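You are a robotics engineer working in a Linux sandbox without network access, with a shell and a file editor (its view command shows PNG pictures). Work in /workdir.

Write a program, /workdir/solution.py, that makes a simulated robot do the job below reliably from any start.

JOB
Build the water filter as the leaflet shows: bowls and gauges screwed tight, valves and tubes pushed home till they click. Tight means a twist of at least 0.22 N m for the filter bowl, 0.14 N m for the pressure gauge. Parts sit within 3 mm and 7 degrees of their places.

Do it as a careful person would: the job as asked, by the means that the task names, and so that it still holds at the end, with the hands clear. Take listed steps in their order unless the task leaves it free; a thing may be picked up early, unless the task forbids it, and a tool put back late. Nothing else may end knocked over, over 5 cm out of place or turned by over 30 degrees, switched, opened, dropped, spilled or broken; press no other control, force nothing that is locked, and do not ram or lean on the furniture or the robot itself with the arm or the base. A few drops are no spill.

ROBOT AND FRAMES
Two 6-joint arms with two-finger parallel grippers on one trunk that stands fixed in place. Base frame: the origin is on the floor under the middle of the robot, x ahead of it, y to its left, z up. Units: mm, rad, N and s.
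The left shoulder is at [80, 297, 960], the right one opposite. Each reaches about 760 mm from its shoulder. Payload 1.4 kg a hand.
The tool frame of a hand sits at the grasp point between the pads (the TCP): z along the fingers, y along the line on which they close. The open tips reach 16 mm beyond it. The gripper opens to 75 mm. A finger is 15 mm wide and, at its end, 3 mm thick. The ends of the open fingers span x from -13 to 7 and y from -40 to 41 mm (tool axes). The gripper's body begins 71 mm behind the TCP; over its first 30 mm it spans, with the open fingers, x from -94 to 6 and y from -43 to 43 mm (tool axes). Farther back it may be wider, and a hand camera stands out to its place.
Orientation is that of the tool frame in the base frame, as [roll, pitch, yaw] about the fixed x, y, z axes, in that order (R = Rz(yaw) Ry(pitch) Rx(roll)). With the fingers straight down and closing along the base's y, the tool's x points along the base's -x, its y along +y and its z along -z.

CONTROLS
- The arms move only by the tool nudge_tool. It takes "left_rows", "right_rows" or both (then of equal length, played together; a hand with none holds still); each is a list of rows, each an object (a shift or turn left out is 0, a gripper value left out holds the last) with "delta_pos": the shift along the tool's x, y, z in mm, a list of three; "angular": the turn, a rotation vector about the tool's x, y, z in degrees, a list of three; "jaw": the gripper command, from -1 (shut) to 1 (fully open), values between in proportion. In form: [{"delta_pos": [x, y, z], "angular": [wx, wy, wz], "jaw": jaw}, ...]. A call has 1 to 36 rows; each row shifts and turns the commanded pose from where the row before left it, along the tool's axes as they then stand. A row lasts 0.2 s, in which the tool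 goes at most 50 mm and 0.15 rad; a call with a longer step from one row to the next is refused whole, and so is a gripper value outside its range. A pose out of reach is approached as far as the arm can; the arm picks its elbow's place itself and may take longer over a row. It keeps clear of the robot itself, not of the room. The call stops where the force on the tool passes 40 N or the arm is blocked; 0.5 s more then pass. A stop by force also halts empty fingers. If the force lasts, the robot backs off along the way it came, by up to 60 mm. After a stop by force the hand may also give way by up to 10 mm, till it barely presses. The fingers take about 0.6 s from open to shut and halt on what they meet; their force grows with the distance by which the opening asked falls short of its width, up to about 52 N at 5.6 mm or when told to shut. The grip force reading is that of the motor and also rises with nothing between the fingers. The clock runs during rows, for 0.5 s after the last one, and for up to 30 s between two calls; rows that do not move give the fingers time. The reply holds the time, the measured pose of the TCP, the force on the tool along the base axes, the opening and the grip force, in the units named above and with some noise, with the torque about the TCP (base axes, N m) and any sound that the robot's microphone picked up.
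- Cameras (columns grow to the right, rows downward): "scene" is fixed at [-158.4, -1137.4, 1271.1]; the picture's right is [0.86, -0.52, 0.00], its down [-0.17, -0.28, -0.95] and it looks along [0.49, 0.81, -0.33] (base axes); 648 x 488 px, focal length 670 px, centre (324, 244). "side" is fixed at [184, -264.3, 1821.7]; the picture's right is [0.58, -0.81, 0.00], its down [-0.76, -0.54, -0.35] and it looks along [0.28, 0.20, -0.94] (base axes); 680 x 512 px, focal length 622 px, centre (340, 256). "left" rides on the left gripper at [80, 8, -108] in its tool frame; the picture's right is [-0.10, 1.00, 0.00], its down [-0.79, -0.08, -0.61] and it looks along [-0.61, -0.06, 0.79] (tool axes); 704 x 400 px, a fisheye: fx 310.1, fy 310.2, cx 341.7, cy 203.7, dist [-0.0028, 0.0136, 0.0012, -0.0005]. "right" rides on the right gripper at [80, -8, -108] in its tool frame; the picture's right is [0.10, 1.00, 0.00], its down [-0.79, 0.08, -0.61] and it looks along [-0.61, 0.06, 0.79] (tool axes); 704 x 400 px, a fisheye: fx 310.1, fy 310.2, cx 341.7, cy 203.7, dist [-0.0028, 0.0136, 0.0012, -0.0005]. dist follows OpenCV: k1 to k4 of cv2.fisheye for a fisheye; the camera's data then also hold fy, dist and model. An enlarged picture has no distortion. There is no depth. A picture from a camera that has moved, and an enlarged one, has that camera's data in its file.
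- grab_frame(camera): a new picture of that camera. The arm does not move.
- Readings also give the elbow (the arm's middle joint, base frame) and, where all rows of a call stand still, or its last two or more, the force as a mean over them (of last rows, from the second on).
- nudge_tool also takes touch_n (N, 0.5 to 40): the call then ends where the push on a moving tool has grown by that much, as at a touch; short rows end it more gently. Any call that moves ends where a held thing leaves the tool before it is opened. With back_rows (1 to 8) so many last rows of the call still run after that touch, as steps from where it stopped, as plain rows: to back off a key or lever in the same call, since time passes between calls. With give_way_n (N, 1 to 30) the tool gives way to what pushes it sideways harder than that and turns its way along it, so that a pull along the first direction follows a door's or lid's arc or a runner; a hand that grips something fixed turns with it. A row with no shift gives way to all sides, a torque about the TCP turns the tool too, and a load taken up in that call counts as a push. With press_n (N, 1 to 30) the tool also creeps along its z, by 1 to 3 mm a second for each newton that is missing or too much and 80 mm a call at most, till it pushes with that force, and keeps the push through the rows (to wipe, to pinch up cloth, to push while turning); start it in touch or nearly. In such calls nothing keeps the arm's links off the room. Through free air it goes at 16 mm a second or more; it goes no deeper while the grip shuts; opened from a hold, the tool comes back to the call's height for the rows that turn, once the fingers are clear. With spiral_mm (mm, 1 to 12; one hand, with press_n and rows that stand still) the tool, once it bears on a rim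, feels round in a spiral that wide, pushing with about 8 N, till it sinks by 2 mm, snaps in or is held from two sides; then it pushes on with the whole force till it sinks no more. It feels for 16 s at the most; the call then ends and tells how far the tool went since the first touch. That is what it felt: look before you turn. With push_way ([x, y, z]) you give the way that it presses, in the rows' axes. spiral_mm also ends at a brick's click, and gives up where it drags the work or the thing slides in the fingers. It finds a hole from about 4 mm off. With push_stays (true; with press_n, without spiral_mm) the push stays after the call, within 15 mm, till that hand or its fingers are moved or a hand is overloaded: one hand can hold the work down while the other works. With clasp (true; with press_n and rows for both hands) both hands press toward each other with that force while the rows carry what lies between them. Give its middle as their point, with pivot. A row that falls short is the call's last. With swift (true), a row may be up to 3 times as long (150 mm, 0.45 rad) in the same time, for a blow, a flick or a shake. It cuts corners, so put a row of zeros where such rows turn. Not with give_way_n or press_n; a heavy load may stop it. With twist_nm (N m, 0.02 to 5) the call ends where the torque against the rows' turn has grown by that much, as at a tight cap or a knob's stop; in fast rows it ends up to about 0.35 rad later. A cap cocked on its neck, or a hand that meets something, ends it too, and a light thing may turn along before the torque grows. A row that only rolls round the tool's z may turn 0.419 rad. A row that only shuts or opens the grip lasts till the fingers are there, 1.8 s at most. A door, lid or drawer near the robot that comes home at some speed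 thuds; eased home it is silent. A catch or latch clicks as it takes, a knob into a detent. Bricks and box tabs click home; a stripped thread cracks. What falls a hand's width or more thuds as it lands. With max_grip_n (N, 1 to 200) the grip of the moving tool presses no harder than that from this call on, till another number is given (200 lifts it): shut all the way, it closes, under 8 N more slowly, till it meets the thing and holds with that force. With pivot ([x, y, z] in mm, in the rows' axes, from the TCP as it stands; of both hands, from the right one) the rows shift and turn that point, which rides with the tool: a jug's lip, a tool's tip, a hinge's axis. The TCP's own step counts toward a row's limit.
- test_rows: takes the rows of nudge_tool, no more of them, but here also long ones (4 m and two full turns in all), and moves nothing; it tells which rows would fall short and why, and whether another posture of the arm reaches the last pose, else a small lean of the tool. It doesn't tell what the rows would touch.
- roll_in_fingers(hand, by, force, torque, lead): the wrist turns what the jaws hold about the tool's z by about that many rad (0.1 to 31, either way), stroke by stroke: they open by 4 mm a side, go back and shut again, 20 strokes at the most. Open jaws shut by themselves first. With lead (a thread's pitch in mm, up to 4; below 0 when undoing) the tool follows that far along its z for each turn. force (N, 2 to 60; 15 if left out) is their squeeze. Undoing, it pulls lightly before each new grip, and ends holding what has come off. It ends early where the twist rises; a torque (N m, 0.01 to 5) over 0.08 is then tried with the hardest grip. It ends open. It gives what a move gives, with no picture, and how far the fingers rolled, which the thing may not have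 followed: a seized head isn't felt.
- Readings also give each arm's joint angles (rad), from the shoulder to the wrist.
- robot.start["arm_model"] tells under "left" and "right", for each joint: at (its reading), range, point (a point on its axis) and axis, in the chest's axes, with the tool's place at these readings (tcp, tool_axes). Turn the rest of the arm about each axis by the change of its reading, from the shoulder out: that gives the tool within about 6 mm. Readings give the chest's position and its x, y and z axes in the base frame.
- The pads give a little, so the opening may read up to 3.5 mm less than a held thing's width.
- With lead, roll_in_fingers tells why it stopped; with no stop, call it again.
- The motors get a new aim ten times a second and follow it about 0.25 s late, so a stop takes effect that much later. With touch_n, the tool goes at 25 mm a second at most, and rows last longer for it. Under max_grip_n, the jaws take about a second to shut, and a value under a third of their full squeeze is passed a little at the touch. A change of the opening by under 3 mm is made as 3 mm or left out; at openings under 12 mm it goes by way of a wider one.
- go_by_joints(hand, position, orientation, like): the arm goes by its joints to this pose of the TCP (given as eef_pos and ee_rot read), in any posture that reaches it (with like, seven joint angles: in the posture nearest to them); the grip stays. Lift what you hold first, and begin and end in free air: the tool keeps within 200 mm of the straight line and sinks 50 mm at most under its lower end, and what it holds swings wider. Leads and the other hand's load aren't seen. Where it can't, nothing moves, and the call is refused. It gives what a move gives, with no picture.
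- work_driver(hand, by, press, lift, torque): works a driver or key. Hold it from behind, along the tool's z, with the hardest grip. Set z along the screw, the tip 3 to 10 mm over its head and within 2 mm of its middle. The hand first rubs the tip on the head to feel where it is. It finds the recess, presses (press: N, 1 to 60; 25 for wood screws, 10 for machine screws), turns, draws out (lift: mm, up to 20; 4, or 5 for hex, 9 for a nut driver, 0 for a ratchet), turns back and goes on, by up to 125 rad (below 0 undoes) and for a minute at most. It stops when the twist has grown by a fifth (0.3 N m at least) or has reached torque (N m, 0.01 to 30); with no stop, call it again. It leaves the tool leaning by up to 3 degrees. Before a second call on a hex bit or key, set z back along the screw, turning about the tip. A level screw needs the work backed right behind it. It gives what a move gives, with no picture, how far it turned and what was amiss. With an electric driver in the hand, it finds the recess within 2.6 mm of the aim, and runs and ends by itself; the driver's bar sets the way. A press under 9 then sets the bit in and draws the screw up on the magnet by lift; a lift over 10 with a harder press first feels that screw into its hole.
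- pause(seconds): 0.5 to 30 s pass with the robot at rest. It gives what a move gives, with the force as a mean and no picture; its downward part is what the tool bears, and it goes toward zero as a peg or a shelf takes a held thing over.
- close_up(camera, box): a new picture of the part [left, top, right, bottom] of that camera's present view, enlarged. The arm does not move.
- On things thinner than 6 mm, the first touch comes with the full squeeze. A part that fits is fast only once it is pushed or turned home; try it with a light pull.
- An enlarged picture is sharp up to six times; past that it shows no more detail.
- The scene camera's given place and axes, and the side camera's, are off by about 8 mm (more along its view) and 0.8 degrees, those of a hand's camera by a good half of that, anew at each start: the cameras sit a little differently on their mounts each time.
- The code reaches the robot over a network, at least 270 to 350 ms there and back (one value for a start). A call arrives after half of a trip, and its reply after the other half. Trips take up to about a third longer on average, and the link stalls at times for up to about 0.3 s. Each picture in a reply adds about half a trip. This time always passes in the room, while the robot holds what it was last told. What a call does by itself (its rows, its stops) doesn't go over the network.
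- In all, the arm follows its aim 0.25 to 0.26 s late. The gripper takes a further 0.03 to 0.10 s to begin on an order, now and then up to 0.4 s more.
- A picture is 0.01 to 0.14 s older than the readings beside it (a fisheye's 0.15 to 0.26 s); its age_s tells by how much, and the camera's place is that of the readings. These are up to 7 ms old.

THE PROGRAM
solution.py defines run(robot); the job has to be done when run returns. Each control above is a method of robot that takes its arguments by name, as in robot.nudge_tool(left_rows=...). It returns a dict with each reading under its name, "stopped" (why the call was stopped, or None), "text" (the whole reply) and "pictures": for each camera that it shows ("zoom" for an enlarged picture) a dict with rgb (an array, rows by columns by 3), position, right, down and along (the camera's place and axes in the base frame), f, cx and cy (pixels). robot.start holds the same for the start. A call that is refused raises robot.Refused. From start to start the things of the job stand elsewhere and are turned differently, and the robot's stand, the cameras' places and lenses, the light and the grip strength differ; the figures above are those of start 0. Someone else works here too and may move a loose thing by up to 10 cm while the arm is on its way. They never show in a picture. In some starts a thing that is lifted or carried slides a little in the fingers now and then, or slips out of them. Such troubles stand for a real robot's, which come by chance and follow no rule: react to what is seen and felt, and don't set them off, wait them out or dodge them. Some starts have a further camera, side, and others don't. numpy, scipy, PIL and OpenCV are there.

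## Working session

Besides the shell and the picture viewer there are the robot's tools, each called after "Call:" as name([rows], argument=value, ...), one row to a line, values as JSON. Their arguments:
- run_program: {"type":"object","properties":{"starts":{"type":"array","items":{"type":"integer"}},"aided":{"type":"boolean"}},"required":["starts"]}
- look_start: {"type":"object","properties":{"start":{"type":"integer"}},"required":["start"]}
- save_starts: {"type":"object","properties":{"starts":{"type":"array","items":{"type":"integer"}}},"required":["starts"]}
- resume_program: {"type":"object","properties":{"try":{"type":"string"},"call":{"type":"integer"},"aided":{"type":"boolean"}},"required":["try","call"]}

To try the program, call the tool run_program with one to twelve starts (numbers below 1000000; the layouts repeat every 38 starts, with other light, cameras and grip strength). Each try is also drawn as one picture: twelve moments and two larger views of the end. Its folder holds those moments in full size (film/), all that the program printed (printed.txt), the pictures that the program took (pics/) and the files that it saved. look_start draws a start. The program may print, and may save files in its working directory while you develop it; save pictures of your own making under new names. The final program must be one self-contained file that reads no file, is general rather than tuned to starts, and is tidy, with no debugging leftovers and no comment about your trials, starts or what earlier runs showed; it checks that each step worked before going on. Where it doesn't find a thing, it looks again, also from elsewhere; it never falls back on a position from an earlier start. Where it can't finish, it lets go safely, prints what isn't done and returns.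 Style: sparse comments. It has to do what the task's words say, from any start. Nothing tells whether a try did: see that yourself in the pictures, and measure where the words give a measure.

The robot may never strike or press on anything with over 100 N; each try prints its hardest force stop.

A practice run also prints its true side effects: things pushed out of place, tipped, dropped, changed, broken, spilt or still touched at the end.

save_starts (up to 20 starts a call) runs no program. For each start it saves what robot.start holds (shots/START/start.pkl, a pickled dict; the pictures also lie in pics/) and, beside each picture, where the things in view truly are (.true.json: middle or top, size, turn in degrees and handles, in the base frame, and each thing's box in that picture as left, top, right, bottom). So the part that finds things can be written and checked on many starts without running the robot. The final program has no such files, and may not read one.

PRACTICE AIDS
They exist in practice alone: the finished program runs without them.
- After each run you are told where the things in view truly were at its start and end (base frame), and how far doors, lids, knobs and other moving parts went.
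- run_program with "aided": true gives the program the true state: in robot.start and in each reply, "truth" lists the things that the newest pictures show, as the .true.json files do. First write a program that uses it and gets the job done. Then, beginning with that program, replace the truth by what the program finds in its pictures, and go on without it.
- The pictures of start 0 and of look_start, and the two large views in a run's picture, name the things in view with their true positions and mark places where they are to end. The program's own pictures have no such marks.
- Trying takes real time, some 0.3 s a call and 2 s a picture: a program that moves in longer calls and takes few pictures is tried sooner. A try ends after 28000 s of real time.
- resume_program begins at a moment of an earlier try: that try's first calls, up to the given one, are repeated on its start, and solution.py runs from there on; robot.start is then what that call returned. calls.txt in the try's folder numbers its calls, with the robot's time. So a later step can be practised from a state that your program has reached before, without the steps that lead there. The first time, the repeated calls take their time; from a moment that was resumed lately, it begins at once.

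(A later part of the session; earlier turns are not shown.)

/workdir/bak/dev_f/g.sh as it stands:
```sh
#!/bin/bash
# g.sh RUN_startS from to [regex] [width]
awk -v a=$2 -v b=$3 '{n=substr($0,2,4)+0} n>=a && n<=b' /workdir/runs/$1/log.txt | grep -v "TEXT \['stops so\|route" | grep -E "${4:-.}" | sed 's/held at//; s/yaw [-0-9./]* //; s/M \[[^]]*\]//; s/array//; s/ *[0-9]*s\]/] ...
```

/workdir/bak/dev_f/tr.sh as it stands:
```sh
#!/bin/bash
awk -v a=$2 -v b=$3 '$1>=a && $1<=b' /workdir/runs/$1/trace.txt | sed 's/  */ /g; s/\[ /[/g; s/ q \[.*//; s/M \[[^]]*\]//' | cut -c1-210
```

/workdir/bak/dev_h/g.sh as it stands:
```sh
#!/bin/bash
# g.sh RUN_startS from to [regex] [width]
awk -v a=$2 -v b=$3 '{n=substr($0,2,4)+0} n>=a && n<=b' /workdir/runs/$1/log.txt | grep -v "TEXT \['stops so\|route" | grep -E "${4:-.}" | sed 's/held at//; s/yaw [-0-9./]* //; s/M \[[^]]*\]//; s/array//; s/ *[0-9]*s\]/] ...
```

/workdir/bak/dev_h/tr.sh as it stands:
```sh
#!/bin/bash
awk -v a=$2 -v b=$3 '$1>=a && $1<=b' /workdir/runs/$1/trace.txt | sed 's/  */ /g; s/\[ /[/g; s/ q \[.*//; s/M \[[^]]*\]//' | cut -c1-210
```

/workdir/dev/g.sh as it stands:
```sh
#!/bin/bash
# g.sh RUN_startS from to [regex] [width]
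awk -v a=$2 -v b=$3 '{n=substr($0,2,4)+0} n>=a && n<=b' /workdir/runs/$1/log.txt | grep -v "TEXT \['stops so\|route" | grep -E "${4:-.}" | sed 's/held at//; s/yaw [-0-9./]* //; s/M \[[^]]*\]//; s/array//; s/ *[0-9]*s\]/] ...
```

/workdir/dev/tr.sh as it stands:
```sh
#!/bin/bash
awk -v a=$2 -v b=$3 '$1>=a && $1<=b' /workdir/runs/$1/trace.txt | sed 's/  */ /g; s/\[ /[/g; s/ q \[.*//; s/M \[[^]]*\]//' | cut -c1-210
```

```bash
cd /workdir; echo 201; bash dev/g.sh 066_start201 122 137 "plan|see |grip F|NUDG" 140; bash dev/tr.sh 066_start201 130 136; echo 196;  bash dev/g.sh 066_start196 66 79 "plan|see |grip F|NUDG" 140; bash dev/tr.sh 066_start196 72 78; echo 198; bash dev/g.sh 066_start198 104 117 "plan|see |grip F|NUDG" 140; bash dev/tr.sh 066_start198 112 117
```

```text
201
[ 125] plan gasket at [-150. -0. 15.] c7.4 left h3 t25 285 seat 1.2s
[ 127] see gasket True (([-148.7, -87.2, 14.9]), 'err [ 1.3 0.8 -0.1] tilt 0.2/0')
[ 127] see carbon cartridge True (([-84.8, -15.6, 44.4]), 'err [0.2 1.4 2.4] tilt 0.3/0')
[ 127] see gasket True (([-149.3, 1.1, 15.2]), 'err [0.7 1.1 0.2] tilt 0.2/0')
[ 127] plan gasket at [-149. 1. 15.] c6.9 left h3 t25 285 seat 0.8s
[ 130] see gasket True (([-150.1, -1. , 15.3]), 'err [-0.1 -1. 0.3] tilt 0.6/0')
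[ 132] see gasket True (([-150.1, -1. , 15.5]), 'err [-0.1 -1. 0.5] tilt 0.5/0')
[ 133] NUDGED carbon cartridge [-85. -17. 42.] by [ 2. -2. 1.] tilt 0
[ 134] NUDGED carbon cartridge [-83. -19. 43.] by [ 8. -9. -1.] tilt 0
[ 137] grip F [ 2.7 -0.5 5.4] gap 34.3 grip 6.0
131 l hop<settle<come_to 9 at [-154.9 22.3 68.3] moved [2.1 -4.3 -6.9 -0.2 -0.3 0.2] short [1.2 -0.7 -0.3 -0.1 -0.1 0.3] F [-4.7 2.2 0.9]  gap 69.3 grip 0.1 room 24.6
133 l follow<line<settle 7 at [-151.9 7.4 37.7] moved [3. -14.9 -30.4 -0.3 0.2 -0.2] short [1.8 1. -0.7 0.3 -0.3 0.7] F [-4.5 2. 2.5]  gap 69.3 grip 0.0 room 4.9
134 l follow<line<settle 4 at [-150.9 1.5 25.2] moved [1. -6. -12.6 -0.1 0.1 -0.1] short [2.4 1.4 -0.7 0.5 -0.5 0.8] F [-4.5 3. 2.2]  gap 69.3 grip 0.1 room 0.6
135 l hop<settle<reach_in 9 at [-151.4 3.1 25.3] moved [1.7 -2.3 -6.7 0.1 0.1 0.5] short [3.3 0.2 -0.9 0.1 -0.8 0.4] F [-4.6 2.2 2.3]  gap 69.3 grip 0.1 room 1.6
136 l grip<take<place 1 at [-151.2 1.9 24.9] moved [0.3 -1.3 -0.4 -0.4 -0.3 0.2] short [2.6 1.4 -0.5 0.5 -0.2 0.3] F [3.2 -0.8 6.4]  gap 34.3 grip 6.1 room -0.2
196
[ 68] see outlet valve True (([-155.8, -414.8, 9.1]), 'err [0.8 0.5 2.1] tilt 89.8/90')
[ 68] plan gasket at [-149. 88. 15.] c8.6 right h3 t30 75 seat 1.1s
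[ 70] see gasket True (([-149.8, -0. , 15. ]), 'err [ 0.2 -0. 0. ] tilt 0.5/0')
[ 70] see polishing cartridge False 
[ 70] see gauge False 
[ 70] see gasket True (([-149.8, 87.9, 15.5]), 'err [ 0.2 -0.1 0.5] tilt 0.2/0')
[ 70] plan gasket at [-150. 88. 16.] c7.4 right h3 t25 75 seat 1.0s
[ 72] see gasket True (([-150.9, 89.1, 15.2]), 'err [-0.9 1.1 0.2] tilt 0.3/0')
[ 73] see gasket True (([-150.9, 89.2, 15.3]), 'err [-0.9 1.2 0.3] tilt 0.3/0')
[ 74] NUDGED polishing cartridge [-84. 99. 42.] by [4. 2. 1.] tilt 0
[ 76] NUDGED polishing cartridge [-80. 101. 43.] by [6. 2. 0.] tilt 3
[ 78] NUDGED polishing cartridge [-74. 103. 43.] by [-1. 0. -1.] tilt 0
[ 79] grip F [-0.7 -0.6 1.9] gap 35.5 grip 5.9
74 r follow<line<settle 7 at [-151.6 76.6 36.6] moved [6.4 11.7 -31.6 0.5 0.2 -0.5] short [0.8 3.4 1.2 0.8 -0.1 -0.5] F [-3.1 -3.6 1.7]  gap 69.0 grip 0.0 room 6.1
75 r hop<settle<reach_in 9 at [-154.1 80. 36.9] moved [0.4 4.5 -7.6 0. 0.2 -0.2] short [1.7 1.9 0.4 0.7 -0.2 -0.3] F [-2.8 -2.8 2.9]  gap 69.0 grip 0.1 room 8.3
76 r follow<line<settle 4 at [-152.3 83.8 24.3] moved [1.8 3.8 -12.5 0. 0.1 -0. ] short [2.8 2.1 -0.1 0.2 -0.6 -0.7] F [-3.9 -4.3 2.3]  gap 69.0 grip 0.1 room 3.0
77 r hop<settle<reach_in 9 at [-152.1 85.9 24.2] moved [2. 3.3 -7.5 0.1 0.2 -0.7] short [2.6 -0.1 0. 0.1 -0.6 -0.3] F [-4.3 -3.3 2.4]  gap 69.0 grip 0.1 room 2.3
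78 r grip<take<place 1 at [-151.2 86.6 23.9] moved [0.9 0.8 -0.3 0.3 -0.4 -0.1] short [1.5 -0. 0.3 -0.2 -0.2 -0.3] F [0.2 -1. 2.2]  gap 35.5 grip 5.7 room 0.2
198
[ 106] plan gasket at [-150. 0. 15.] c5.2 right h3 t25 75 seat 0.8s
[ 108] see gasket True (([-151.1, -88.6, 15.2]), 'err [-1.1 -0.6 0.2] tilt 0.6/0')
[ 108] see carbon cartridge True (([-80.1, 16.1, 44.5]), 'err [-1.1 -0.9 2.5] tilt 0.3/0')
[ 108] see gauge False 
[ 108] see gasket True (([-150.8, -0.2, 15.4]), 'err [-0.8 -0.2 0.4] tilt 0.2/0')
[ 108] plan gasket at [-151. -0. 15.] c5.3 right h3 t25 75 seat 0.9s
[ 111] see gasket True (([-149.5, 0.7, 15.7]), 'err [0.5 0.7 0.7] tilt 0.4/0')
[ 112] see gasket True (([-149.4, 0.8, 15.7]), 'err [0.6 0.8 0.7] tilt 0.3/0')
[ 115] NUDGED carbon cartridge [-79. 17. 42.] by [4. 1. 1.] tilt 4
[ 116] NUDGED carbon cartridge [-75. 18. 43.] by [-2. 0. -1.] tilt 0
[ 117] grip F [-2.4 -1.7 3.6] gap 34.4 grip 5.9
113 r follow<line<settle 7 at [-151.3 -7.3 39.6] moved [5.3 17.5 -30.3 0.5 0.2 -0.1] short [2. -1.6 -2.4 -0.6 -0.5 -0.3] F [-1.2 -1.5 3.1]  gap 68.8 grip 0.0 room 9.6
114 r hop<settle<reach_in 9 at [-151.5 -9.6 37.7] moved [2.5 2. -7.1 -0.4 -0.2 -0.4] short [2.6 -0. -0.5 0.1 -0.5 -0.2] F [-3.8 -0.9 2. ]  gap 68.8 grip 0.1 room 9.5
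115 r follow<line<settle 4 at [-150.3 -3.6 25.5] moved [1.1 6. -12.2 0.3 -0.3 0.4] short [2.5 0.3 -1. -0.4 -0.4 -0.4] F [-4. -1.6 1.8]  gap 68.8 grip 0.1 room 6.1
116 r grip<take<place 1 at [-150.1 -2.1 25.6] moved [0.2 1.5 0.1 -0.1 0.1 0. ] short [2.3 -1.2 -0.6 -0.2 -0.4 -0.5] F [-2.6 -1.5 2.7]  gap 34.4 grip 6.2 room 0.8
117 r grip<take<place 2 at [-150.1 -2.1 25.6] moved [0. 0. 0. 0. 0. 0.] short [2.6 -0.6 -0.3 -0.1 -0.5 -0.4] F [-2.4 -1.7 3.6]  gap 34.4 grip 5.9 room 0.8
```

```bash
cd /workdir; cat dev/build.sh; cat dev/devsol.sh; wc -l dev/p*.py; ls runs | tail -30
```

```text
#!/bin/bash
cat /workdir/dev/p[0-8]*.py > /workdir/solution.py; wc -l /workdir/solution.py
#!/bin/bash
cat > /workdir/solution.py <<'F'
import sys
sys.path.insert(0,'/workdir/dev')
from hooks import *
def run(robot): whole(robot)
F
   103 dev/p0_base.py
   347 dev/p1_vision.py
    56 dev/p2_kin.py
   163 dev/p3_things.py
   247 dev/p4_arm.py
   363 dev/p5_bench.py
   242 dev/p6_plan.py
   172 dev/p7_hand.py
   257 dev/p8_job.py
    38 dev/pl1.py
    20 dev/pl10.py
    16 dev/pl2.py
     6 dev/pl3.py
    12 dev/pl4.py
     6 dev/pl5.py
    28 dev/pl6.py
    19 dev/pl7.py
    26 dev/pl8.py
    14 dev/pl9.py
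  2135 total
063_start19
063_start20
063_start21
064_start14
064_start16
064_start17
064_start18
064_start21
065_start50
065_start51
065_start52
065_start53
065_start54
065_start55
065_start56
065_start57
065_start58
065_start59
066_start190
066_start191
066_start192
066_start193
066_start194
066_start195
066_start196
066_start197
066_start198
066_start199
066_start200
066_start201
```

```bash
cd /workdir; cat dev/p0_base.py dev/p2_kin.py dev/p3_things.py
```

```text
"""Builds the water filter: gaskets, cartridges, bowls, gauges, valves, tubes. Units are mm, rad and N."""
import collections
import contextlib
import copy
import functools
import itertools

import cv2
import numpy as np
from scipy.spatial import ConvexHull
from scipy.spatial.transform import Rotation

DEG = np.pi / 180
X, Y, Z = np.eye(3)
BENCH_X, BENCH_Y = (-255, 295), (-550, 550)


class Trouble(Exception):
    """A step did not work out; the caller looks again and retries."""


# ---------------------------------------------------------------- poses

def unit(v):
    v = np.asarray(v, float)
    return v / np.maximum(np.linalg.norm(v, axis=-1, keepdims=True), 1e-12)


def norm(v):
    return np.linalg.norm(v, axis=-1)


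def wrap(a):
    return (a + np.pi) % (2 * np.pi) - np.pi


def shift(x=0.0, y=0.0, z=0.0):
    p = np.stack(np.broadcast_arrays(x, y, z), -1)
    T = np.tile(np.eye(4), p.shape[:-1] + (1, 1))
    T[..., :3, 3] = p
    return T


def turn(axis, a):
    a = np.asarray(a, float)
    i, j = (axis + 1) % 3, (axis + 2) % 3
    T = np.tile(np.eye(4), a.shape + (1, 1))
    T[..., i, i] = T[..., j, j] = np.cos(a)
    T[..., j, i], T[..., i, j] = np.sin(a), -np.sin(a)
    return T


def rx(a):
    return turn(0, a)


def ry(a):
    return turn(1, a)


def rz(a):
    return turn(2, a)


def inv(T):
    return np.linalg.inv(T)


def apply(T, p):
    return np.asarray(p, float) @ np.swapaxes(T[..., :3, :3], -1, -2) + (T[:3, 3] if T.ndim == 2 else T[..., None, :3, 3])


def motion(d, pivot=(0, 0, 0)):
    """The pose change of a shift d[:3] and a rotation vector d[3:] about the pivot."""
    T = np.tile(np.eye(4), d.shape[:-1] + (1, 1))
    T[..., :3, :3] = Rotation.from_rotvec(d[..., 3:]).as_matrix()
    T[..., :3, 3] = d[..., :3] + pivot - T[..., :3, :3] @ pivot
    return T


def between(A, B):
    """Shift and rotation vector, in outer axes, that take pose A to pose B."""
    turned = Rotation.from_matrix(B[..., :3, :3] @ np.swapaxes(A[..., :3, :3], -1, -2))
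    return np.concatenate([B[..., :3, 3] - A[..., :3, 3], turned.as_rotvec()], -1)


def moved(T, d):
    return motion(np.asarray(d, float), T[:3, 3]) @ T


def spread(mm, deg, axes=None):
    """Covariance of a pose change, from standard deviations along the given axes."""
    S = np.diag(np.r_[np.broadcast_to(mm, 3), np.broadcast_to(deg, 3) * DEG] ** 2.0)
    if axes is None:
        return S
    B = np.kron(np.eye(2), axes[:3, :3])
    return B @ S @ B.T


def grid(*axes):
    return [a.ravel() for a in np.meshgrid(*axes, indexing='ij')]


# ---------------------------------------------------------------- arm geometry

UPPER, FORE, BEND, WRIST, SHOULDER = 264.0, 252.3, 0.2403, 74.0, 20.0
TOOL = np.array([44.0, 0, 166.4])
# the elbow stays bent: a nearly straight arm aims badly
LOW = np.array([-1.75, -1.5, 0.56, -1.536, -1.53, -2.059])
HIGH = np.array([1.75, 2.0, 3.0, 1.536, 1.53, 2.059])
AXES = np.array([Z, Y, Y, Y, -X, -Z])
MASSES = [(1, 1.47, (0, 0, 130)), (2, 0.98, (0, 0, 125)), (3, 0.47, (-40, 0, 60)), (4, 0.37, (0, 0, 35)), (5, 0.7, (0, 0, 80))]


def chain(base, q):
    """The six joint frames and the tool frame."""
    q = np.moveaxis(np.asarray(q, float), -1, 0)
    links = [rz(q[0]), shift(SHOULDER) @ ry(q[1]), shift(z=UPPER) @ ry(q[2] - BEND), shift(z=FORE) @ ry(q[3] + BEND),
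             shift(z=WRIST) @ rx(-q[4]), rz(-q[5]), shift(*TOOL)]
    return list(itertools.accumulate(links, np.matmul, initial=base))[1:]


def solve(base, T):
    """Joint angles for tool poses; out of reach, those of the stretched arm."""
    T = inv(base) @ T
    w = T[..., :3, 3] - T[..., :3, :3] @ TOOL
    q0 = np.arctan2(w[..., 1], w[..., 0])
    R = rz(-q0) @ T
    pitch = np.arctan2(R[..., 0, 2], R[..., 2, 2]) % (2 * np.pi)
    r, z = norm(w[..., :2]) - SHOULDER - WRIST * np.sin(pitch), w[..., 2] - WRIST * np.cos(pitch)
    elbow = np.arccos(np.clip((r * r + z * z - UPPER ** 2 - FORE ** 2) / (2 * UPPER * FORE), -1, 1))
    q1 = np.arctan2(r, z) - np.arctan2(FORE * np.sin(elbow), UPPER + FORE * np.cos(elbow))
    return np.stack([q0, q1, elbow + BEND, pitch - q1 - elbow - BEND, np.arcsin(np.clip(R[..., 1, 2], -1, 1)),
                     np.arctan2(-R[..., 1, 0], R[..., 1, 1])], -1)


def slack(q):
    """How far the joints are from their limits."""
    return np.minimum(q - LOW, HIGH - q).min(-1)


def weight_torques(frames):
    return np.array([sum(9.81e-3 * m * np.cross(apply(frames[k], c) - F[:3, 3], -Z) @ F[:3, :3] @ AXES[j]
                         for k, m, c in MASSES if k >= j) for j, F in enumerate(frames[:6])])


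def aim(heading, tilt, spin=0.0):
    """A tool orientation: fingers down, then tilted toward the heading with the camera underneath."""
    return rz(heading) @ ry(np.pi - tilt) @ rz(spin)


def camera_mount(side):
    along = unit([-80, -8 * side, 104])
    right = unit(np.array([-0.0985 * side, 1, 0]) - along * (along @ [-0.0985 * side, 1, 0]))
    T = shift(80, 8 * side, -108)
    T[:3, :3] = np.c_[right, np.cross(along, right), along]
    return T


# ---------------------------------------------------------------- the things, in the manifold's frame (z = 0 on the bench)

DECK, NECK_TOP, NOZZLE_TOP, STUB_TOP, STUD_TOP = 30.0, 49.4, 64.5, 49.7, 40.8
NECKS = [(8.5, 80), (8.5, 0), (8.5, -80)]
STUDS = [(29.2, 148), (29.2, -148)]
STUBS = [(-32.7, 148), (-32.7, -148)]

MANIFOLD = Body([box((-55, 55), (-175, 175), (4, DECK), 'white', 0), box((-57.3, 57.3), (-179.5, 179.5), (1, 4), 'steel')]
                + [box((-12, 12), (y, y * 203 / 175), (0, 7), 'steel', 0) for y in (175, -175)]
                + [Rod(20.7, DECK, NECK_TOP, 'white', p) for p in NECKS]
                + [Rod(5.6, NECK_TOP, NOZZLE_TOP - 1.2, 'blue', p) for p in NECKS]
                + [Rod(6.08, DECK, STUB_TOP, 'copper', p) for p in STUBS]
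                + [Rod(4.86, DECK, STUD_TOP - 2, 'brass', p) for p in STUDS], np.eye(4))
LEAFLET = Body([Block([(x, y, z) for y in (-210, 210) for x, z in ((0, 0), (150, 261), (152, 260), (3, 0))], 'white')], None,
               [Block([(x, y, z) for y in (-214, 214) for x, z in ((-4, 0), (148, 265), (205, 265), (205, 0))], 'white')])
WALL = Body([], np.eye(4), [box((BENCH_X[1], 400), (-900, 900), (0, 900), 'any')])
STAND = [box((-150, 40), (-100, 100), (700, 1400), 'any'), box((-150, 190), (-470, 470), (600, 850), 'any'),
         *(Rod(55, 850, 1000, 'any', (60, y)) for y in (300, -300))]
RACK = Body([box((-21, 21), (-124, 124), (0, 5), 'wood', 0)]
            + [box((7 * s, 14.5 * s), (-124, 124), (4, 12), 'wood', 0) for s in (1, -1)])
STUMP = Body([Rod(17, 0, 20, 'wood', seen=0)])
HOLDER = Body([box((-50, 50), (-17, 17), (0, 20), 'wood', 0)])


def level(x, y):
    """The height of the bench, or of the manifold's deck, at a place."""
    return DECK * ((abs(x) < 55) & (abs(y) < 175))


HEADINGS = np.arange(24) * 15 * DEG


class Kind(Body):
    """A sort of part, standing on its z = 0 end.

    rests: poses in which it can be found, the usual one first; probes: (x, y, z, toward the eye, sideways, weight, paint) to spot it by;
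    grips: (height, width, tilts in degrees, how far the grasp point stays short of the axis).
    """

    def __init__(self, name, solids, hull, rests, probes, grips, force=200.0, round=True):
        super().__init__(solids, None, hull)
        self.name, self.rests, self.probes, self.force, self.round = name, rests, probes, force, round
        self.height = max(s.z1 for s in self.hull if isinstance(s, Rod))
        grips = np.array([(h, w, t * DEG, b) for h, w, tilts, b in grips for t in tilts])
        self.levels, self.widths, self.tilts, short = grips.T
        self.grasps = shift(z=self.levels[:, None]) @ aim(HEADINGS, self.tilts[:, None]) @ shift(z=-short[:, None])


def lying(radius, height, roll=0.0, tilt=90.0):
    return shift(z=radius) @ ry(tilt * DEG) @ rz(roll * DEG) @ shift(z=-height / 2)


def disc(r, z, paint, weight=1.0):
    return [(r * np.cos(a), r * np.sin(a), z, 0, 0, weight, paint) for a in np.arange(6) * 60 * DEG]


def flank(r, heights, paint):
    return [(0, 0, z, *probe, paint) for z in heights for probe in ((r, 0, 1), (0, r + 7, -0.4), (0, -r - 7, -0.4))]


def cartridge(name, paint):
    solids = [Rod(17.5, 0, 5.5, 'grey'), Rod(17.5, 5.5, 80, paint), Rod(17.5, 80, 85, 'grey'), Rod(8.75, 84, 85.1, paint)]
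    return Kind(name, solids, [Rod(17.5, 0, 85, paint)], [shift(), lying(17.5, 85)],
                flank(17.5, (15, 30, 45, 60, 72), paint) + disc(13, 85, 'grey'),
                [(68, 35, range(-60, 91, 10), 2), (55, 35, range(-90, 91, 15), 2)])


def valve(name, paint):
    solids = [Rod(13, 0, 18, paint), Rod(13, 18, 30, 'nut'), Rod(13, 30, 48, paint),
              box((-20.2, -17), (-3.4, 3.4), (12.2, 37.8), paint)]
    return Kind(name, solids, [Rod(13, 0, 48, paint), box((-20.5, -12), (-3.6, 3.6), (12, 38), paint)],
                [lying(13, 48, -120), lying(13, 48, 120), shift()], flank(13, (5, 13, 35, 43), paint) + flank(13, [24], 'nut'),
                [(38, 26, range(-60, 71, 10), 5), (42, 26, [*range(-60, 71, 5), -90, 90], 11), (8, 26, range(110, 251, 20), 11)], round=False)


def tube(name, paint):
    return Kind(name, [Rod(6.2, 0, 75, paint)], None, [shift(z=4), lying(6.3, 75)], flank(6.2, (28, 40, 52, 64, 72), paint),
                [(62, 12.5, range(-60, 91, 10), 3), (48, 12.5, range(0, 91, 10), 3), (55, 12.5, range(-70, 91, 20), 11),
                 (55, 12.5, (70, 80, 100, 110), 13), (55, 12.5, (60, 120, 130, 140, 150), 15.5)])


GASKET = Kind('gasket', [Rod(28, 0, 6, 'rubber', bore=21.9)], None, [shift(z=12), shift()], disc(25, 6, 'rubber') + disc(11, 6, 'rubber', -0.7),
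              [(3, 56, range(0, 51, 5), 10), (11, 56, range(10, 51, 10), 8)], force=6.0)
CARTRIDGES = [cartridge('sediment cartridge', 'paper'), cartridge('carbon cartridge', 'dark'),
              cartridge('polishing cartridge', 'green')]
BOWL = Kind('bowl', [Rod(28, 0, 15.7, 'blue', bore=22.2), Rod(24, 15.7, 103.5, 'glass', seen=0), Rod(25.9, 103.5, 107.8, 'blue'),
                     Rod(16.9, 107.8, 127, 'blue')],
            [Rod(28, 0, 15.7, 'blue'), Rod(26, 15.7, 108.5, 'blue'), Rod(17, 108.5, 127, 'blue')], [lying(27, 127), shift()],
            flank(28, (4, 12), 'blue') + flank(17, (114, 123), 'blue') + flank(22, (40, 60, 80), 'glass'),
            [(124, 34, range(-90, 91, 10), 8), (88, 52, range(-100, 101, 10), 3), (64, 52, range(-150, 151, 15), 11),
             (8, 56, range(100, 261, 10), 8)])
GAUGE = Kind('gauge', [Rod(12.2, 0, 14, 'nut'), Rod(19.1, 14.4, 33.5, 'case', seen=9), Rod(20, 15.5, 32.5, 'case', seen=9),
                       Rod(19.1, 33.55, 33.6, 'steel', seen=9), Rod(17.65, 33.95, 34, 'white', seen=9)],
             [Rod(13, 0, 14, 'nut'), Rod(20, 14, 34, 'case')],
             [shift(), lying(20, 34), lying(17.9, 34, tilt=59), shift(z=34) @ rx(np.pi)],
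             disc(9, 34, 'white') + disc(27, 34, 'white', -0.7) + flank(12, (3, 7, 11), 'nut'),
             [(26, 40, range(-50, 66, 5), 8), (23, 40, range(75, 301, 15), 8), (19, 40, range(110, 251, 10), 11)])
VALVES = [valve('inlet valve', 'red'), valve('outlet valve', 'azure')]
TUBES = [tube('inlet tube', 'red'), tube('outlet tube', 'azure')]


class Part(Body):
    """One loose part; T is None while its place is not known; home is how it last rested, taken and gripped how it lay in the hand."""

    def __init__(self, kind):
        super().__init__(kind.solids, None, kind.hull)
        self.kind, self.home, self.taken, self.gripped = kind, kind.rests[0], None, None
        self.doubt, self.sure = 0.0, kind.round
        self.fallen = self.fast = self.fitted = False


# ---------------------------------------------------------------- the hand

# z, back edge x, inner and outer y beyond the half opening
FINGER = np.array([(16, -5.8, 0, 2.6), (-10.5, -25.8, 0, 7.2), (-55, -72, 4.7, 25.5)])
FRONT = 6.5


@functools.lru_cache(8)
def hand_body(gap):
    def section(z, back, inner, outer):
        return [(FRONT, inner, z), (FRONT, outer, z), (back, inner, z), (back, inner + 2, z)]
    fingers = [Block((np.array(section(*a) + section(*b)) + Y * gap / 2) * [1, s, 1], 'dark')
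               for s in (1, -1) for a, b in zip(FINGER, FINGER[1:])]
    return Body(fingers + [box((-94, 6), (-55, 55), (-100, -56), 'dark', 0)])


@functools.lru_cache(32)
def hand_balls(gap, side):
    """Balls (x, y, z, radius) in the tool frame that cover the hand and its camera."""
    balls = []
    for z in (16, 10, 3, -4, -10.5, -22, -33, -44, -55):
        back, inner, outer = (np.interp(-z, -FINGER[:, 0], FINGER[:, k]) for k in (1, 2, 3))
        for u in np.linspace(0, 1, min(int((FRONT - back) / 8) + 2, 5)):
            for y in (inner, outer + u * (inner + 2 - outer))[:1 if u == 1 else 2]:
                balls += [(FRONT + u * (back - FRONT), s * (gap / 2 + y), z, 0) for s in (1, -1)]
    balls += [(x, s * (gap / 2 + 25), z, 1) for x in np.linspace(-95, FRONT, 9) for z in (-56, -68) for s in (1, -1)]
    balls += [(x, y, -74, 18) for x in (-79, -56, -32, -9) for y in (-36, -12, 12, 36)]
    balls += [(-44, 0, z, 42) for z in (-105, -135, -165)] + [(-85, 0, -166, 36)]
    return np.array(balls + [(80, 8 * side, -108, 21), (88, 8 * side, -119, 21), (45, 0, -108, 14), (15, 0, -105, 18)])


@functools.cache
def part_balls(kind):
    """Points on a part's hull."""
    rings = [(s.r * np.cos(a), s.r * np.sin(a), z, 0) for s in kind.hull if isinstance(s, Rod)
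             for z in np.linspace(s.z0, s.z1, int((s.z1 - s.z0) / 25) + 2) for a in np.arange(8) * 45 * DEG]
    return np.array(rings + [(*c, 0) for s in kind.hull if isinstance(s, Block) for c in s.corners])


def clearance(centres, radii, bodies, floor=0.0, far=25.0):
    """For each row of ball centres, the least distance to the bodies and the floor (at most far)."""
    points, size = centres.reshape(-1, 3), np.broadcast_to(radii, centres.shape[:-1]).ravel()
    gap = np.minimum(points[:, 2] - floor - size, far)
    square, largest = np.einsum('ij,ij->i', points, points), size.max(initial=0)
    for body in bodies:
        c = body.centre
        near = np.flatnonzero(square - 2 * points @ c + c @ c < (body.radius + far + largest) ** 2)
        if len(near):
            gap[near] = np.minimum(gap[near], body.gap(points[near]) - size[near])
    return gap.reshape(centres.shape[:-1]).min(-1)
```

```bash
cd /workdir; cat dev/p4_arm.py
```

```text
# ---------------------------------------------------------------- one arm

BASE, OFFSET, SAG, LASH, PLAY, MOUNT = (slice(6 * k, 6 * k + 6) for k in range(6))
PLAY_SD = np.array([0.09, 0.07, 0.07, 0.12, 0.12, 0.12]) * DEG
FRICTION = np.array([0, 0.12, 0.12, 0.55, 0.42, 0.52]) * DEG
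STIFFNESS = np.array([330, 250, 250, 10, 10, 10]) * 1000.0
OPEN = 75.0


def read_pose(reply, name):
    T = shift(*reply[name + '_eef_pos'])
    T[:3, :3] = Rotation.from_euler('xyz', reply[name + '_ee_rot']).as_matrix()
    return T


class Arm:
    """Moves one arm and keeps learning, from its camera, where it truly is.

    The state x holds the error of the base, joint offsets, sag, backlash, passing play and the camera's mount.
    """

    def __init__(self, robot, name):
        self.robot, self.name, self.side = robot, name, 1 if name == 'left' else -1
        self.nominal, self.mount = shift(60, 300 * self.side, 960), camera_mount(self.side)
        self.lens, self.balance = robot.start['pictures'][name], 1.0
        self.load, self.clicks, self.snags, self.skews = None, 0, [], []
        self.x = np.zeros(36)
        self.x[SAG], self.x[LASH] = np.array([0, 0, 0, 0.35, 0.7, 0]) * DEG, np.array([-0.1, -0.04, 0, 0, -0.04, -0.04]) * DEG
        self.P = np.diag(np.r_[50, 110, 10, np.r_[0.4, 0.4, 4, 1.5, 1.5, 1.5, 3, 3, 3, 0.02, 0.08, 0.08, 0.4, 0.6, 0.6, [0.07] * 6] * DEG,
                               PLAY_SD, 5, 5, 5, [0.6 * DEG] * 3] ** 2)
        self.q, self.lean = solve(self.nominal, read_pose(robot.start, name)), np.zeros(6)
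        self.command, self.drift = self.q, 0.0
        self.note(robot.start)

    def note(self, reply):
        self.reply, self.gap = reply, reply[self.name + '_finger_gap']
        self.clicks += any(sound in str(reply.get('heard')) for sound in ('snap', 'click'))
        self.feel(read_pose(reply, self.name))
        self.squeeze, self.borne = reply[self.name + '_grasp_force'], reply[self.name + '_contact_force'][2]
        if self.load and (self.gap < 5 or 'left the tool' in str(reply.get('stopped')) and self.squeeze < 3):
            part = self.load[0]
            part.home, part.fallen, self.load, self.command = self.T @ self.load[1], True, None, self.q
            raise Trouble(f'the {part.kind.name} slipped out of the fingers')

    def feel(self, T):
        q = solve(self.nominal, T)
        keep = np.ones(36)
        keep[PLAY] = np.exp(-np.minimum(abs(q - self.q), 0.15) / 0.4 - norm(q - self.q) / 0.8)
        self.x, self.P = self.x * keep, self.P * np.outer(keep, keep)
        self.P[PLAY, PLAY] += np.diag((1 - keep[PLAY] ** 2) * PLAY_SD ** 2)
        self.lean = np.clip(self.lean + (q - self.q) / (0.15 * DEG), -1, 1)
        self.q, self.torques = q, weight_torques(chain(self.nominal, q))

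    # ---- where it is

    def base(self, x):
        return motion(x[..., BASE]) @ shift(-540, 0, -740) @ self.nominal

    def bias(self, x):
        return x[..., OFFSET] + x[..., PLAY] + x[..., SAG] * self.torques + x[..., LASH] * self.lean

    def frames(self, q):
        return chain(self.base(self.x), q + self.bias(self.x))

    def joints(self, T):
        return solve(self.base(self.x), T) - self.bias(self.x)

    @property
    def T(self):
        return self.frames(self.q)[-1]

    @property
    def stand(self):
        return Body([], self.base(self.x) @ inv(self.nominal), STAND)

    def eye(self, x):
        return self.mount @ motion(x[..., MOUNT])

    def camera(self, x):
        return chain(self.base(x), self.q + self.bias(x))[-1] @ self.eye(x)

    def seeming(self, camera, believed, pivot, x):
        """How the scene seems moved about the pivot if the state is x, and the derivative of that."""
        d = between(shift(*pivot), believed @ inv(camera(x + 1e-5 * np.eye(37, 36, -1))) @ shift(*pivot))
        return d[0], (d[1:] - d[0]).T / 1e-5

    def doubt(self, view, pivot):
        H = self.seeming(self.camera, view.T, pivot, self.x)[1]
        return H @ self.P @ H.T

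    def learn(self, view, pivot, fit, noise, camera=None):
        """Takes in a fit. Returns the share of its pose change that is put down to the noise."""
        camera, x = camera or self.camera, self.x
        for _ in range(3):
            d, H = self.seeming(camera, view.T, pivot, x)
            K = inv(np.eye(6) + fit.info @ (H @ self.P @ H.T + noise))
            gain = K @ (fit.pull - fit.info @ (d + H @ (self.x - x)))
            x = self.x + self.P @ H.T @ gain
        P = self.P - self.P @ H.T @ K @ fit.info @ H @ self.P
        self.x, self.P, view.T = x, (P + P.T) / 2, camera(x)
        return noise @ gain

    def look(self, points):
        """An enlarged picture that holds these points."""
        p = apply(inv(self.camera(self.x)), points)
        xy = np.clip(p[:, :2] / np.maximum(p[:, 2:], 1), (-1.3, -1.7), (1.3, 0.6))
        middle = np.clip((xy.min(0) + xy.max(0)) / 2, -0.65, 0.65)
        half = np.clip(abs(xy - middle).max(), 0.2, 1.1)
        ends = middle + np.array([[-half, 0], [half, 0]])
        uv = ends * (self.lens['f'] * np.arctan(norm(ends)) / norm(ends))[:, None] + [self.lens['cx'], self.lens['cy']]
        height, width = self.lens['rgb'].shape[:2]
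        row = int(np.clip(uv[:, 1].mean(), 16, height - 16))
        box = [int(max(uv[0, 0], 0)), row - 15, int(min(uv[1, 0], width)), row + 15]
        picture = self.robot.close_up(camera=self.name, box=box)['pictures']['zoom']
        # the picture's place keeps a steady offset from the readings, unless the arm was still moving
        self.skews.append(picture['position'] - (chain(self.nominal, self.q)[-1] @ self.mount)[:3, 3])
        if norm(self.skews[-1] - np.median(self.skews[-7:], 0)) > 1.8:
            self.note(self.robot.pause(seconds=0.5))
            picture = self.robot.close_up(camera=self.name, box=box)['pictures']['zoom']
        return View(picture, self.camera(self.x), self.balance)

    def own(self):
        """What of the arm shows in its pictures."""
        return [hand_body(self.gap).at(self.T)] + ([self.load[0].at(self.T @ self.load[1])] if self.load else [])

    def balls(self, q, gap=None, carried=None):
        """Centres and radii of balls that cover the forearm, the hand and what it carries."""
        F = self.frames(q)
        local = hand_balls(self.gap if gap is None else gap, self.side).copy()
        local[:, 3] += 0.025 * np.maximum(norm(local[:, :3]) - 25, 0)
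        if carried:
            points = part_balls(carried[0].kind)
            local = np.vstack([local, np.c_[apply(carried[1], points[:, :3]), points[:, 3]]])
        arm = [apply(F[3], [(0, 0, 0), (0, 0, 40)]), apply(F[2], [(0, 0, z) for z in (60, 130, 190)])]
        return np.concatenate([apply(F[-1], local[:, :3]), *arm], -2), np.r_[local[:, 3], [50] * 5]

    # ---- moving

    def play(self, path, gap=None, free=True, **options):
        """Sends joint aims as rows. Returns why the call was stopped, if it was."""
        # aims out of reach are drawn in toward the shoulder
        path = path + np.outer(np.maximum(LOW[2] - 0.06 - np.array(path)[:, 2], 0), [0, -0.49, 1, -0.51, 0, 0])
        lead_in = np.linspace(self.command, path[0], int(norm(path[0] - self.command) / 0.15) + 1, endpoint=False)
        poses = chain(self.nominal, [*lead_in, *path])[-1]
        steps = between(np.eye(4), inv(poses[:-1]) @ poses[1:])
        jaw = {} if gap is None else {'jaw': float(np.clip(2 * gap / OPEN - 1, -1, 1))}
        rows = [{'delta_pos': d[:3].tolist(), 'angular': (d[3:] / DEG).tolist(), **jaw} for d in steps]
        before = self.q
        for k in range(0, len(rows), 36):
            self.note(self.robot.nudge_tool(**{self.name + '_rows': rows[k:k + 36]}, **options))
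            if self.reply['stopped']:
                self.command, self.drift = self.q, 0.0
                return self.reply['stopped']
        self.command = path[-1]
        if free:
            # the aim is only known by the lag that friction allows, and each move lands a little at random
            held = np.clip(self.command - self.q, -FRICTION, FRICTION)
            off = self.q + np.where(abs(self.q - before) > 0.3 * DEG, FRICTION * self.lean, held) - self.command
            off *= max(0.5, 1 - 0.4 * DEG / (norm(off) + 1e-9))
            self.command, self.drift = self.command + off, self.drift + off

    def paced(self, waypoints, speed):
        """Joint aims along the waypoints, at most speed mm a row, that lead by the friction's lag."""
        path = np.vstack([np.linspace(a, b, 9)[1:] for a, b in zip([self.q, *waypoints], waypoints)])
        path = np.vstack([self.q, path])
        poses = chain(self.nominal, path)[-1]
        d = between(poses[:-1], poses[1:])
        turned = np.maximum(norm(d[:, 3:]), abs(np.diff(path, axis=0)).max(1))
        s = np.r_[0, np.cumsum(np.maximum(norm(d[:, :3]) / speed, turned / min(0.11, speed / 150)) + 1e-9)]
        ease = min(s[-1], 2.0)
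        u = np.arange(int(s[-1] + ease) + 2) / int(s[-1] + ease + 1) * (s[-1] + ease)
        rate = np.minimum(np.minimum(u[1:] + u[:-1], 2 * (s[-1] + ease) - u[1:] - u[:-1]) / (2 * ease), 1)
        at = np.r_[0, np.cumsum(rate)] / rate.sum() * s[-1]
        aims = np.array([np.interp(at, s, joint) for joint in path.T]).T
        behind = aims[np.maximum(np.arange(1, len(aims)) - 3, 0)]
        return aims[1:] + FRICTION * np.tanh((aims[1:] - behind) / (0.1 * DEG))

    def follow(self, waypoints, speed=36.0, **options):
        aims = self.paced(waypoints, speed)
        return self.play([*aims, aims[-1]], **options)

    def line(self, goal, speed=10.0, **options):
        T = self.T
        d = between(T, goal)
        count = int(norm(d[:3]) / 15 + norm(d[3:]) / 0.1) + 1
        return self.follow([self.joints(moved(T, d * (k + 1) / count)) for k in range(count)], speed, **options)

    def grip(self, force):
        self.play([self.command], 0.0, max_grip_n=force)
        self.play([self.command] * 2)

    def relax(self, gap=None):
        self.play([self.q] * 2, gap)

    def rates(self, q, point):
        """How a point (tool frame) moves and the tool turns with each joint."""
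        T = self.frames(q + 1e-4 * np.eye(7, 6, -1))[-1] @ shift(*point)
        return between(T[0], T[1:]) / 1e-4

    def lead(self, q, point, force, twist=0.0):
        """How far the aims must lead the soft joints to bear down on the point and twist clockwise (N m) about it."""
        return -self.rates(q, point)[:, [2, 5]] @ [force, 1000 * twist] / STIFFNESS

    def twist(self, point):
        """The torque that holds the tool back from turning clockwise about the vertical through the point."""
        lever = -self.T[:3, :3] @ point / 1000
        return (self.reply[self.name + '_torque'] + np.cross(lever, self.reply[self.name + '_contact_force']))[2]

    def hop(self, goal, point, back, **options):
        """Backs off by a vector and comes onto the goal anew, which lands better than a small step does."""
        q = self.joints(goal)
        up = self.joints(shift(*back) @ goal) - q
        swings = abs(up) > FRICTION
        # wrist joints that friction would hold are left alone, and the big joints make up for them
        idle = ~swings & (abs(q - self.q) < 1.5 * FRICTION)
        q = np.where(idle, self.q, q)
        J = self.rates(q, point)[:3, :3]
        q[:3] += np.linalg.solve(J @ J.T + 200 * np.eye(3), J @ apply(goal - self.frames(q)[-1], point))
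        lag = np.where(idle, self.command - self.q, FRICTION * np.sign(np.where(swings, -up, q - self.q)))
        # the joints of a stretched arm have farther to go, and get more time
        top, time = q + up + np.where(swings, -lag, lag), max(1.0, abs(up).max() / norm(back) / 0.0035)
        down = np.linspace(1, 0, int(time * (norm(back) / 3 + 3)))[1:, None] ** 1.5
        aims = [*np.linspace(self.command, top, int(2 * time) + 1)[1:], top, *(q + lag + down * up), q + lag]
        self.feel(chain(self.nominal, q + up)[-1])
        return self.play(aims, **options)

    def ease(self, held_back):
        """Gives up a move that should have been free and has met something."""
        if held_back or self.borne > 14:
            self.command = self.command - self.drift
            self.relax()
            raise Trouble('the hand is held back')

    def settle(self, goal, tolerance, point=(0, 0, 0), rise=9.0):
        """Corrects until that point of the tool is within the tolerance."""
        if norm((self.frames(self.joints(goal))[-1] - goal)[:3, 3]) > 3:
            raise Trouble('the place is out of reach')
        back, last, self.drift = rise * (Z if self.load else -goal[:3, 2]), np.inf, 0.0
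        for _ in range(7):
            d = between(self.T @ shift(*point), goal @ shift(*point))
            if norm(d[:3] * [1, 1, 0.6]) < tolerance and norm(d[3:]) < (0.9 + 0.4 * tolerance) * DEG:
                break
            far = norm(d[:3]) > 8 or norm(d[3:]) > 4 * DEG
            self.ease(norm(d[:3]) > max(10, 0.7 * last) or (self.line(goal) if far else self.hop(goal, point, back)))
            last = norm(d[:3])
```

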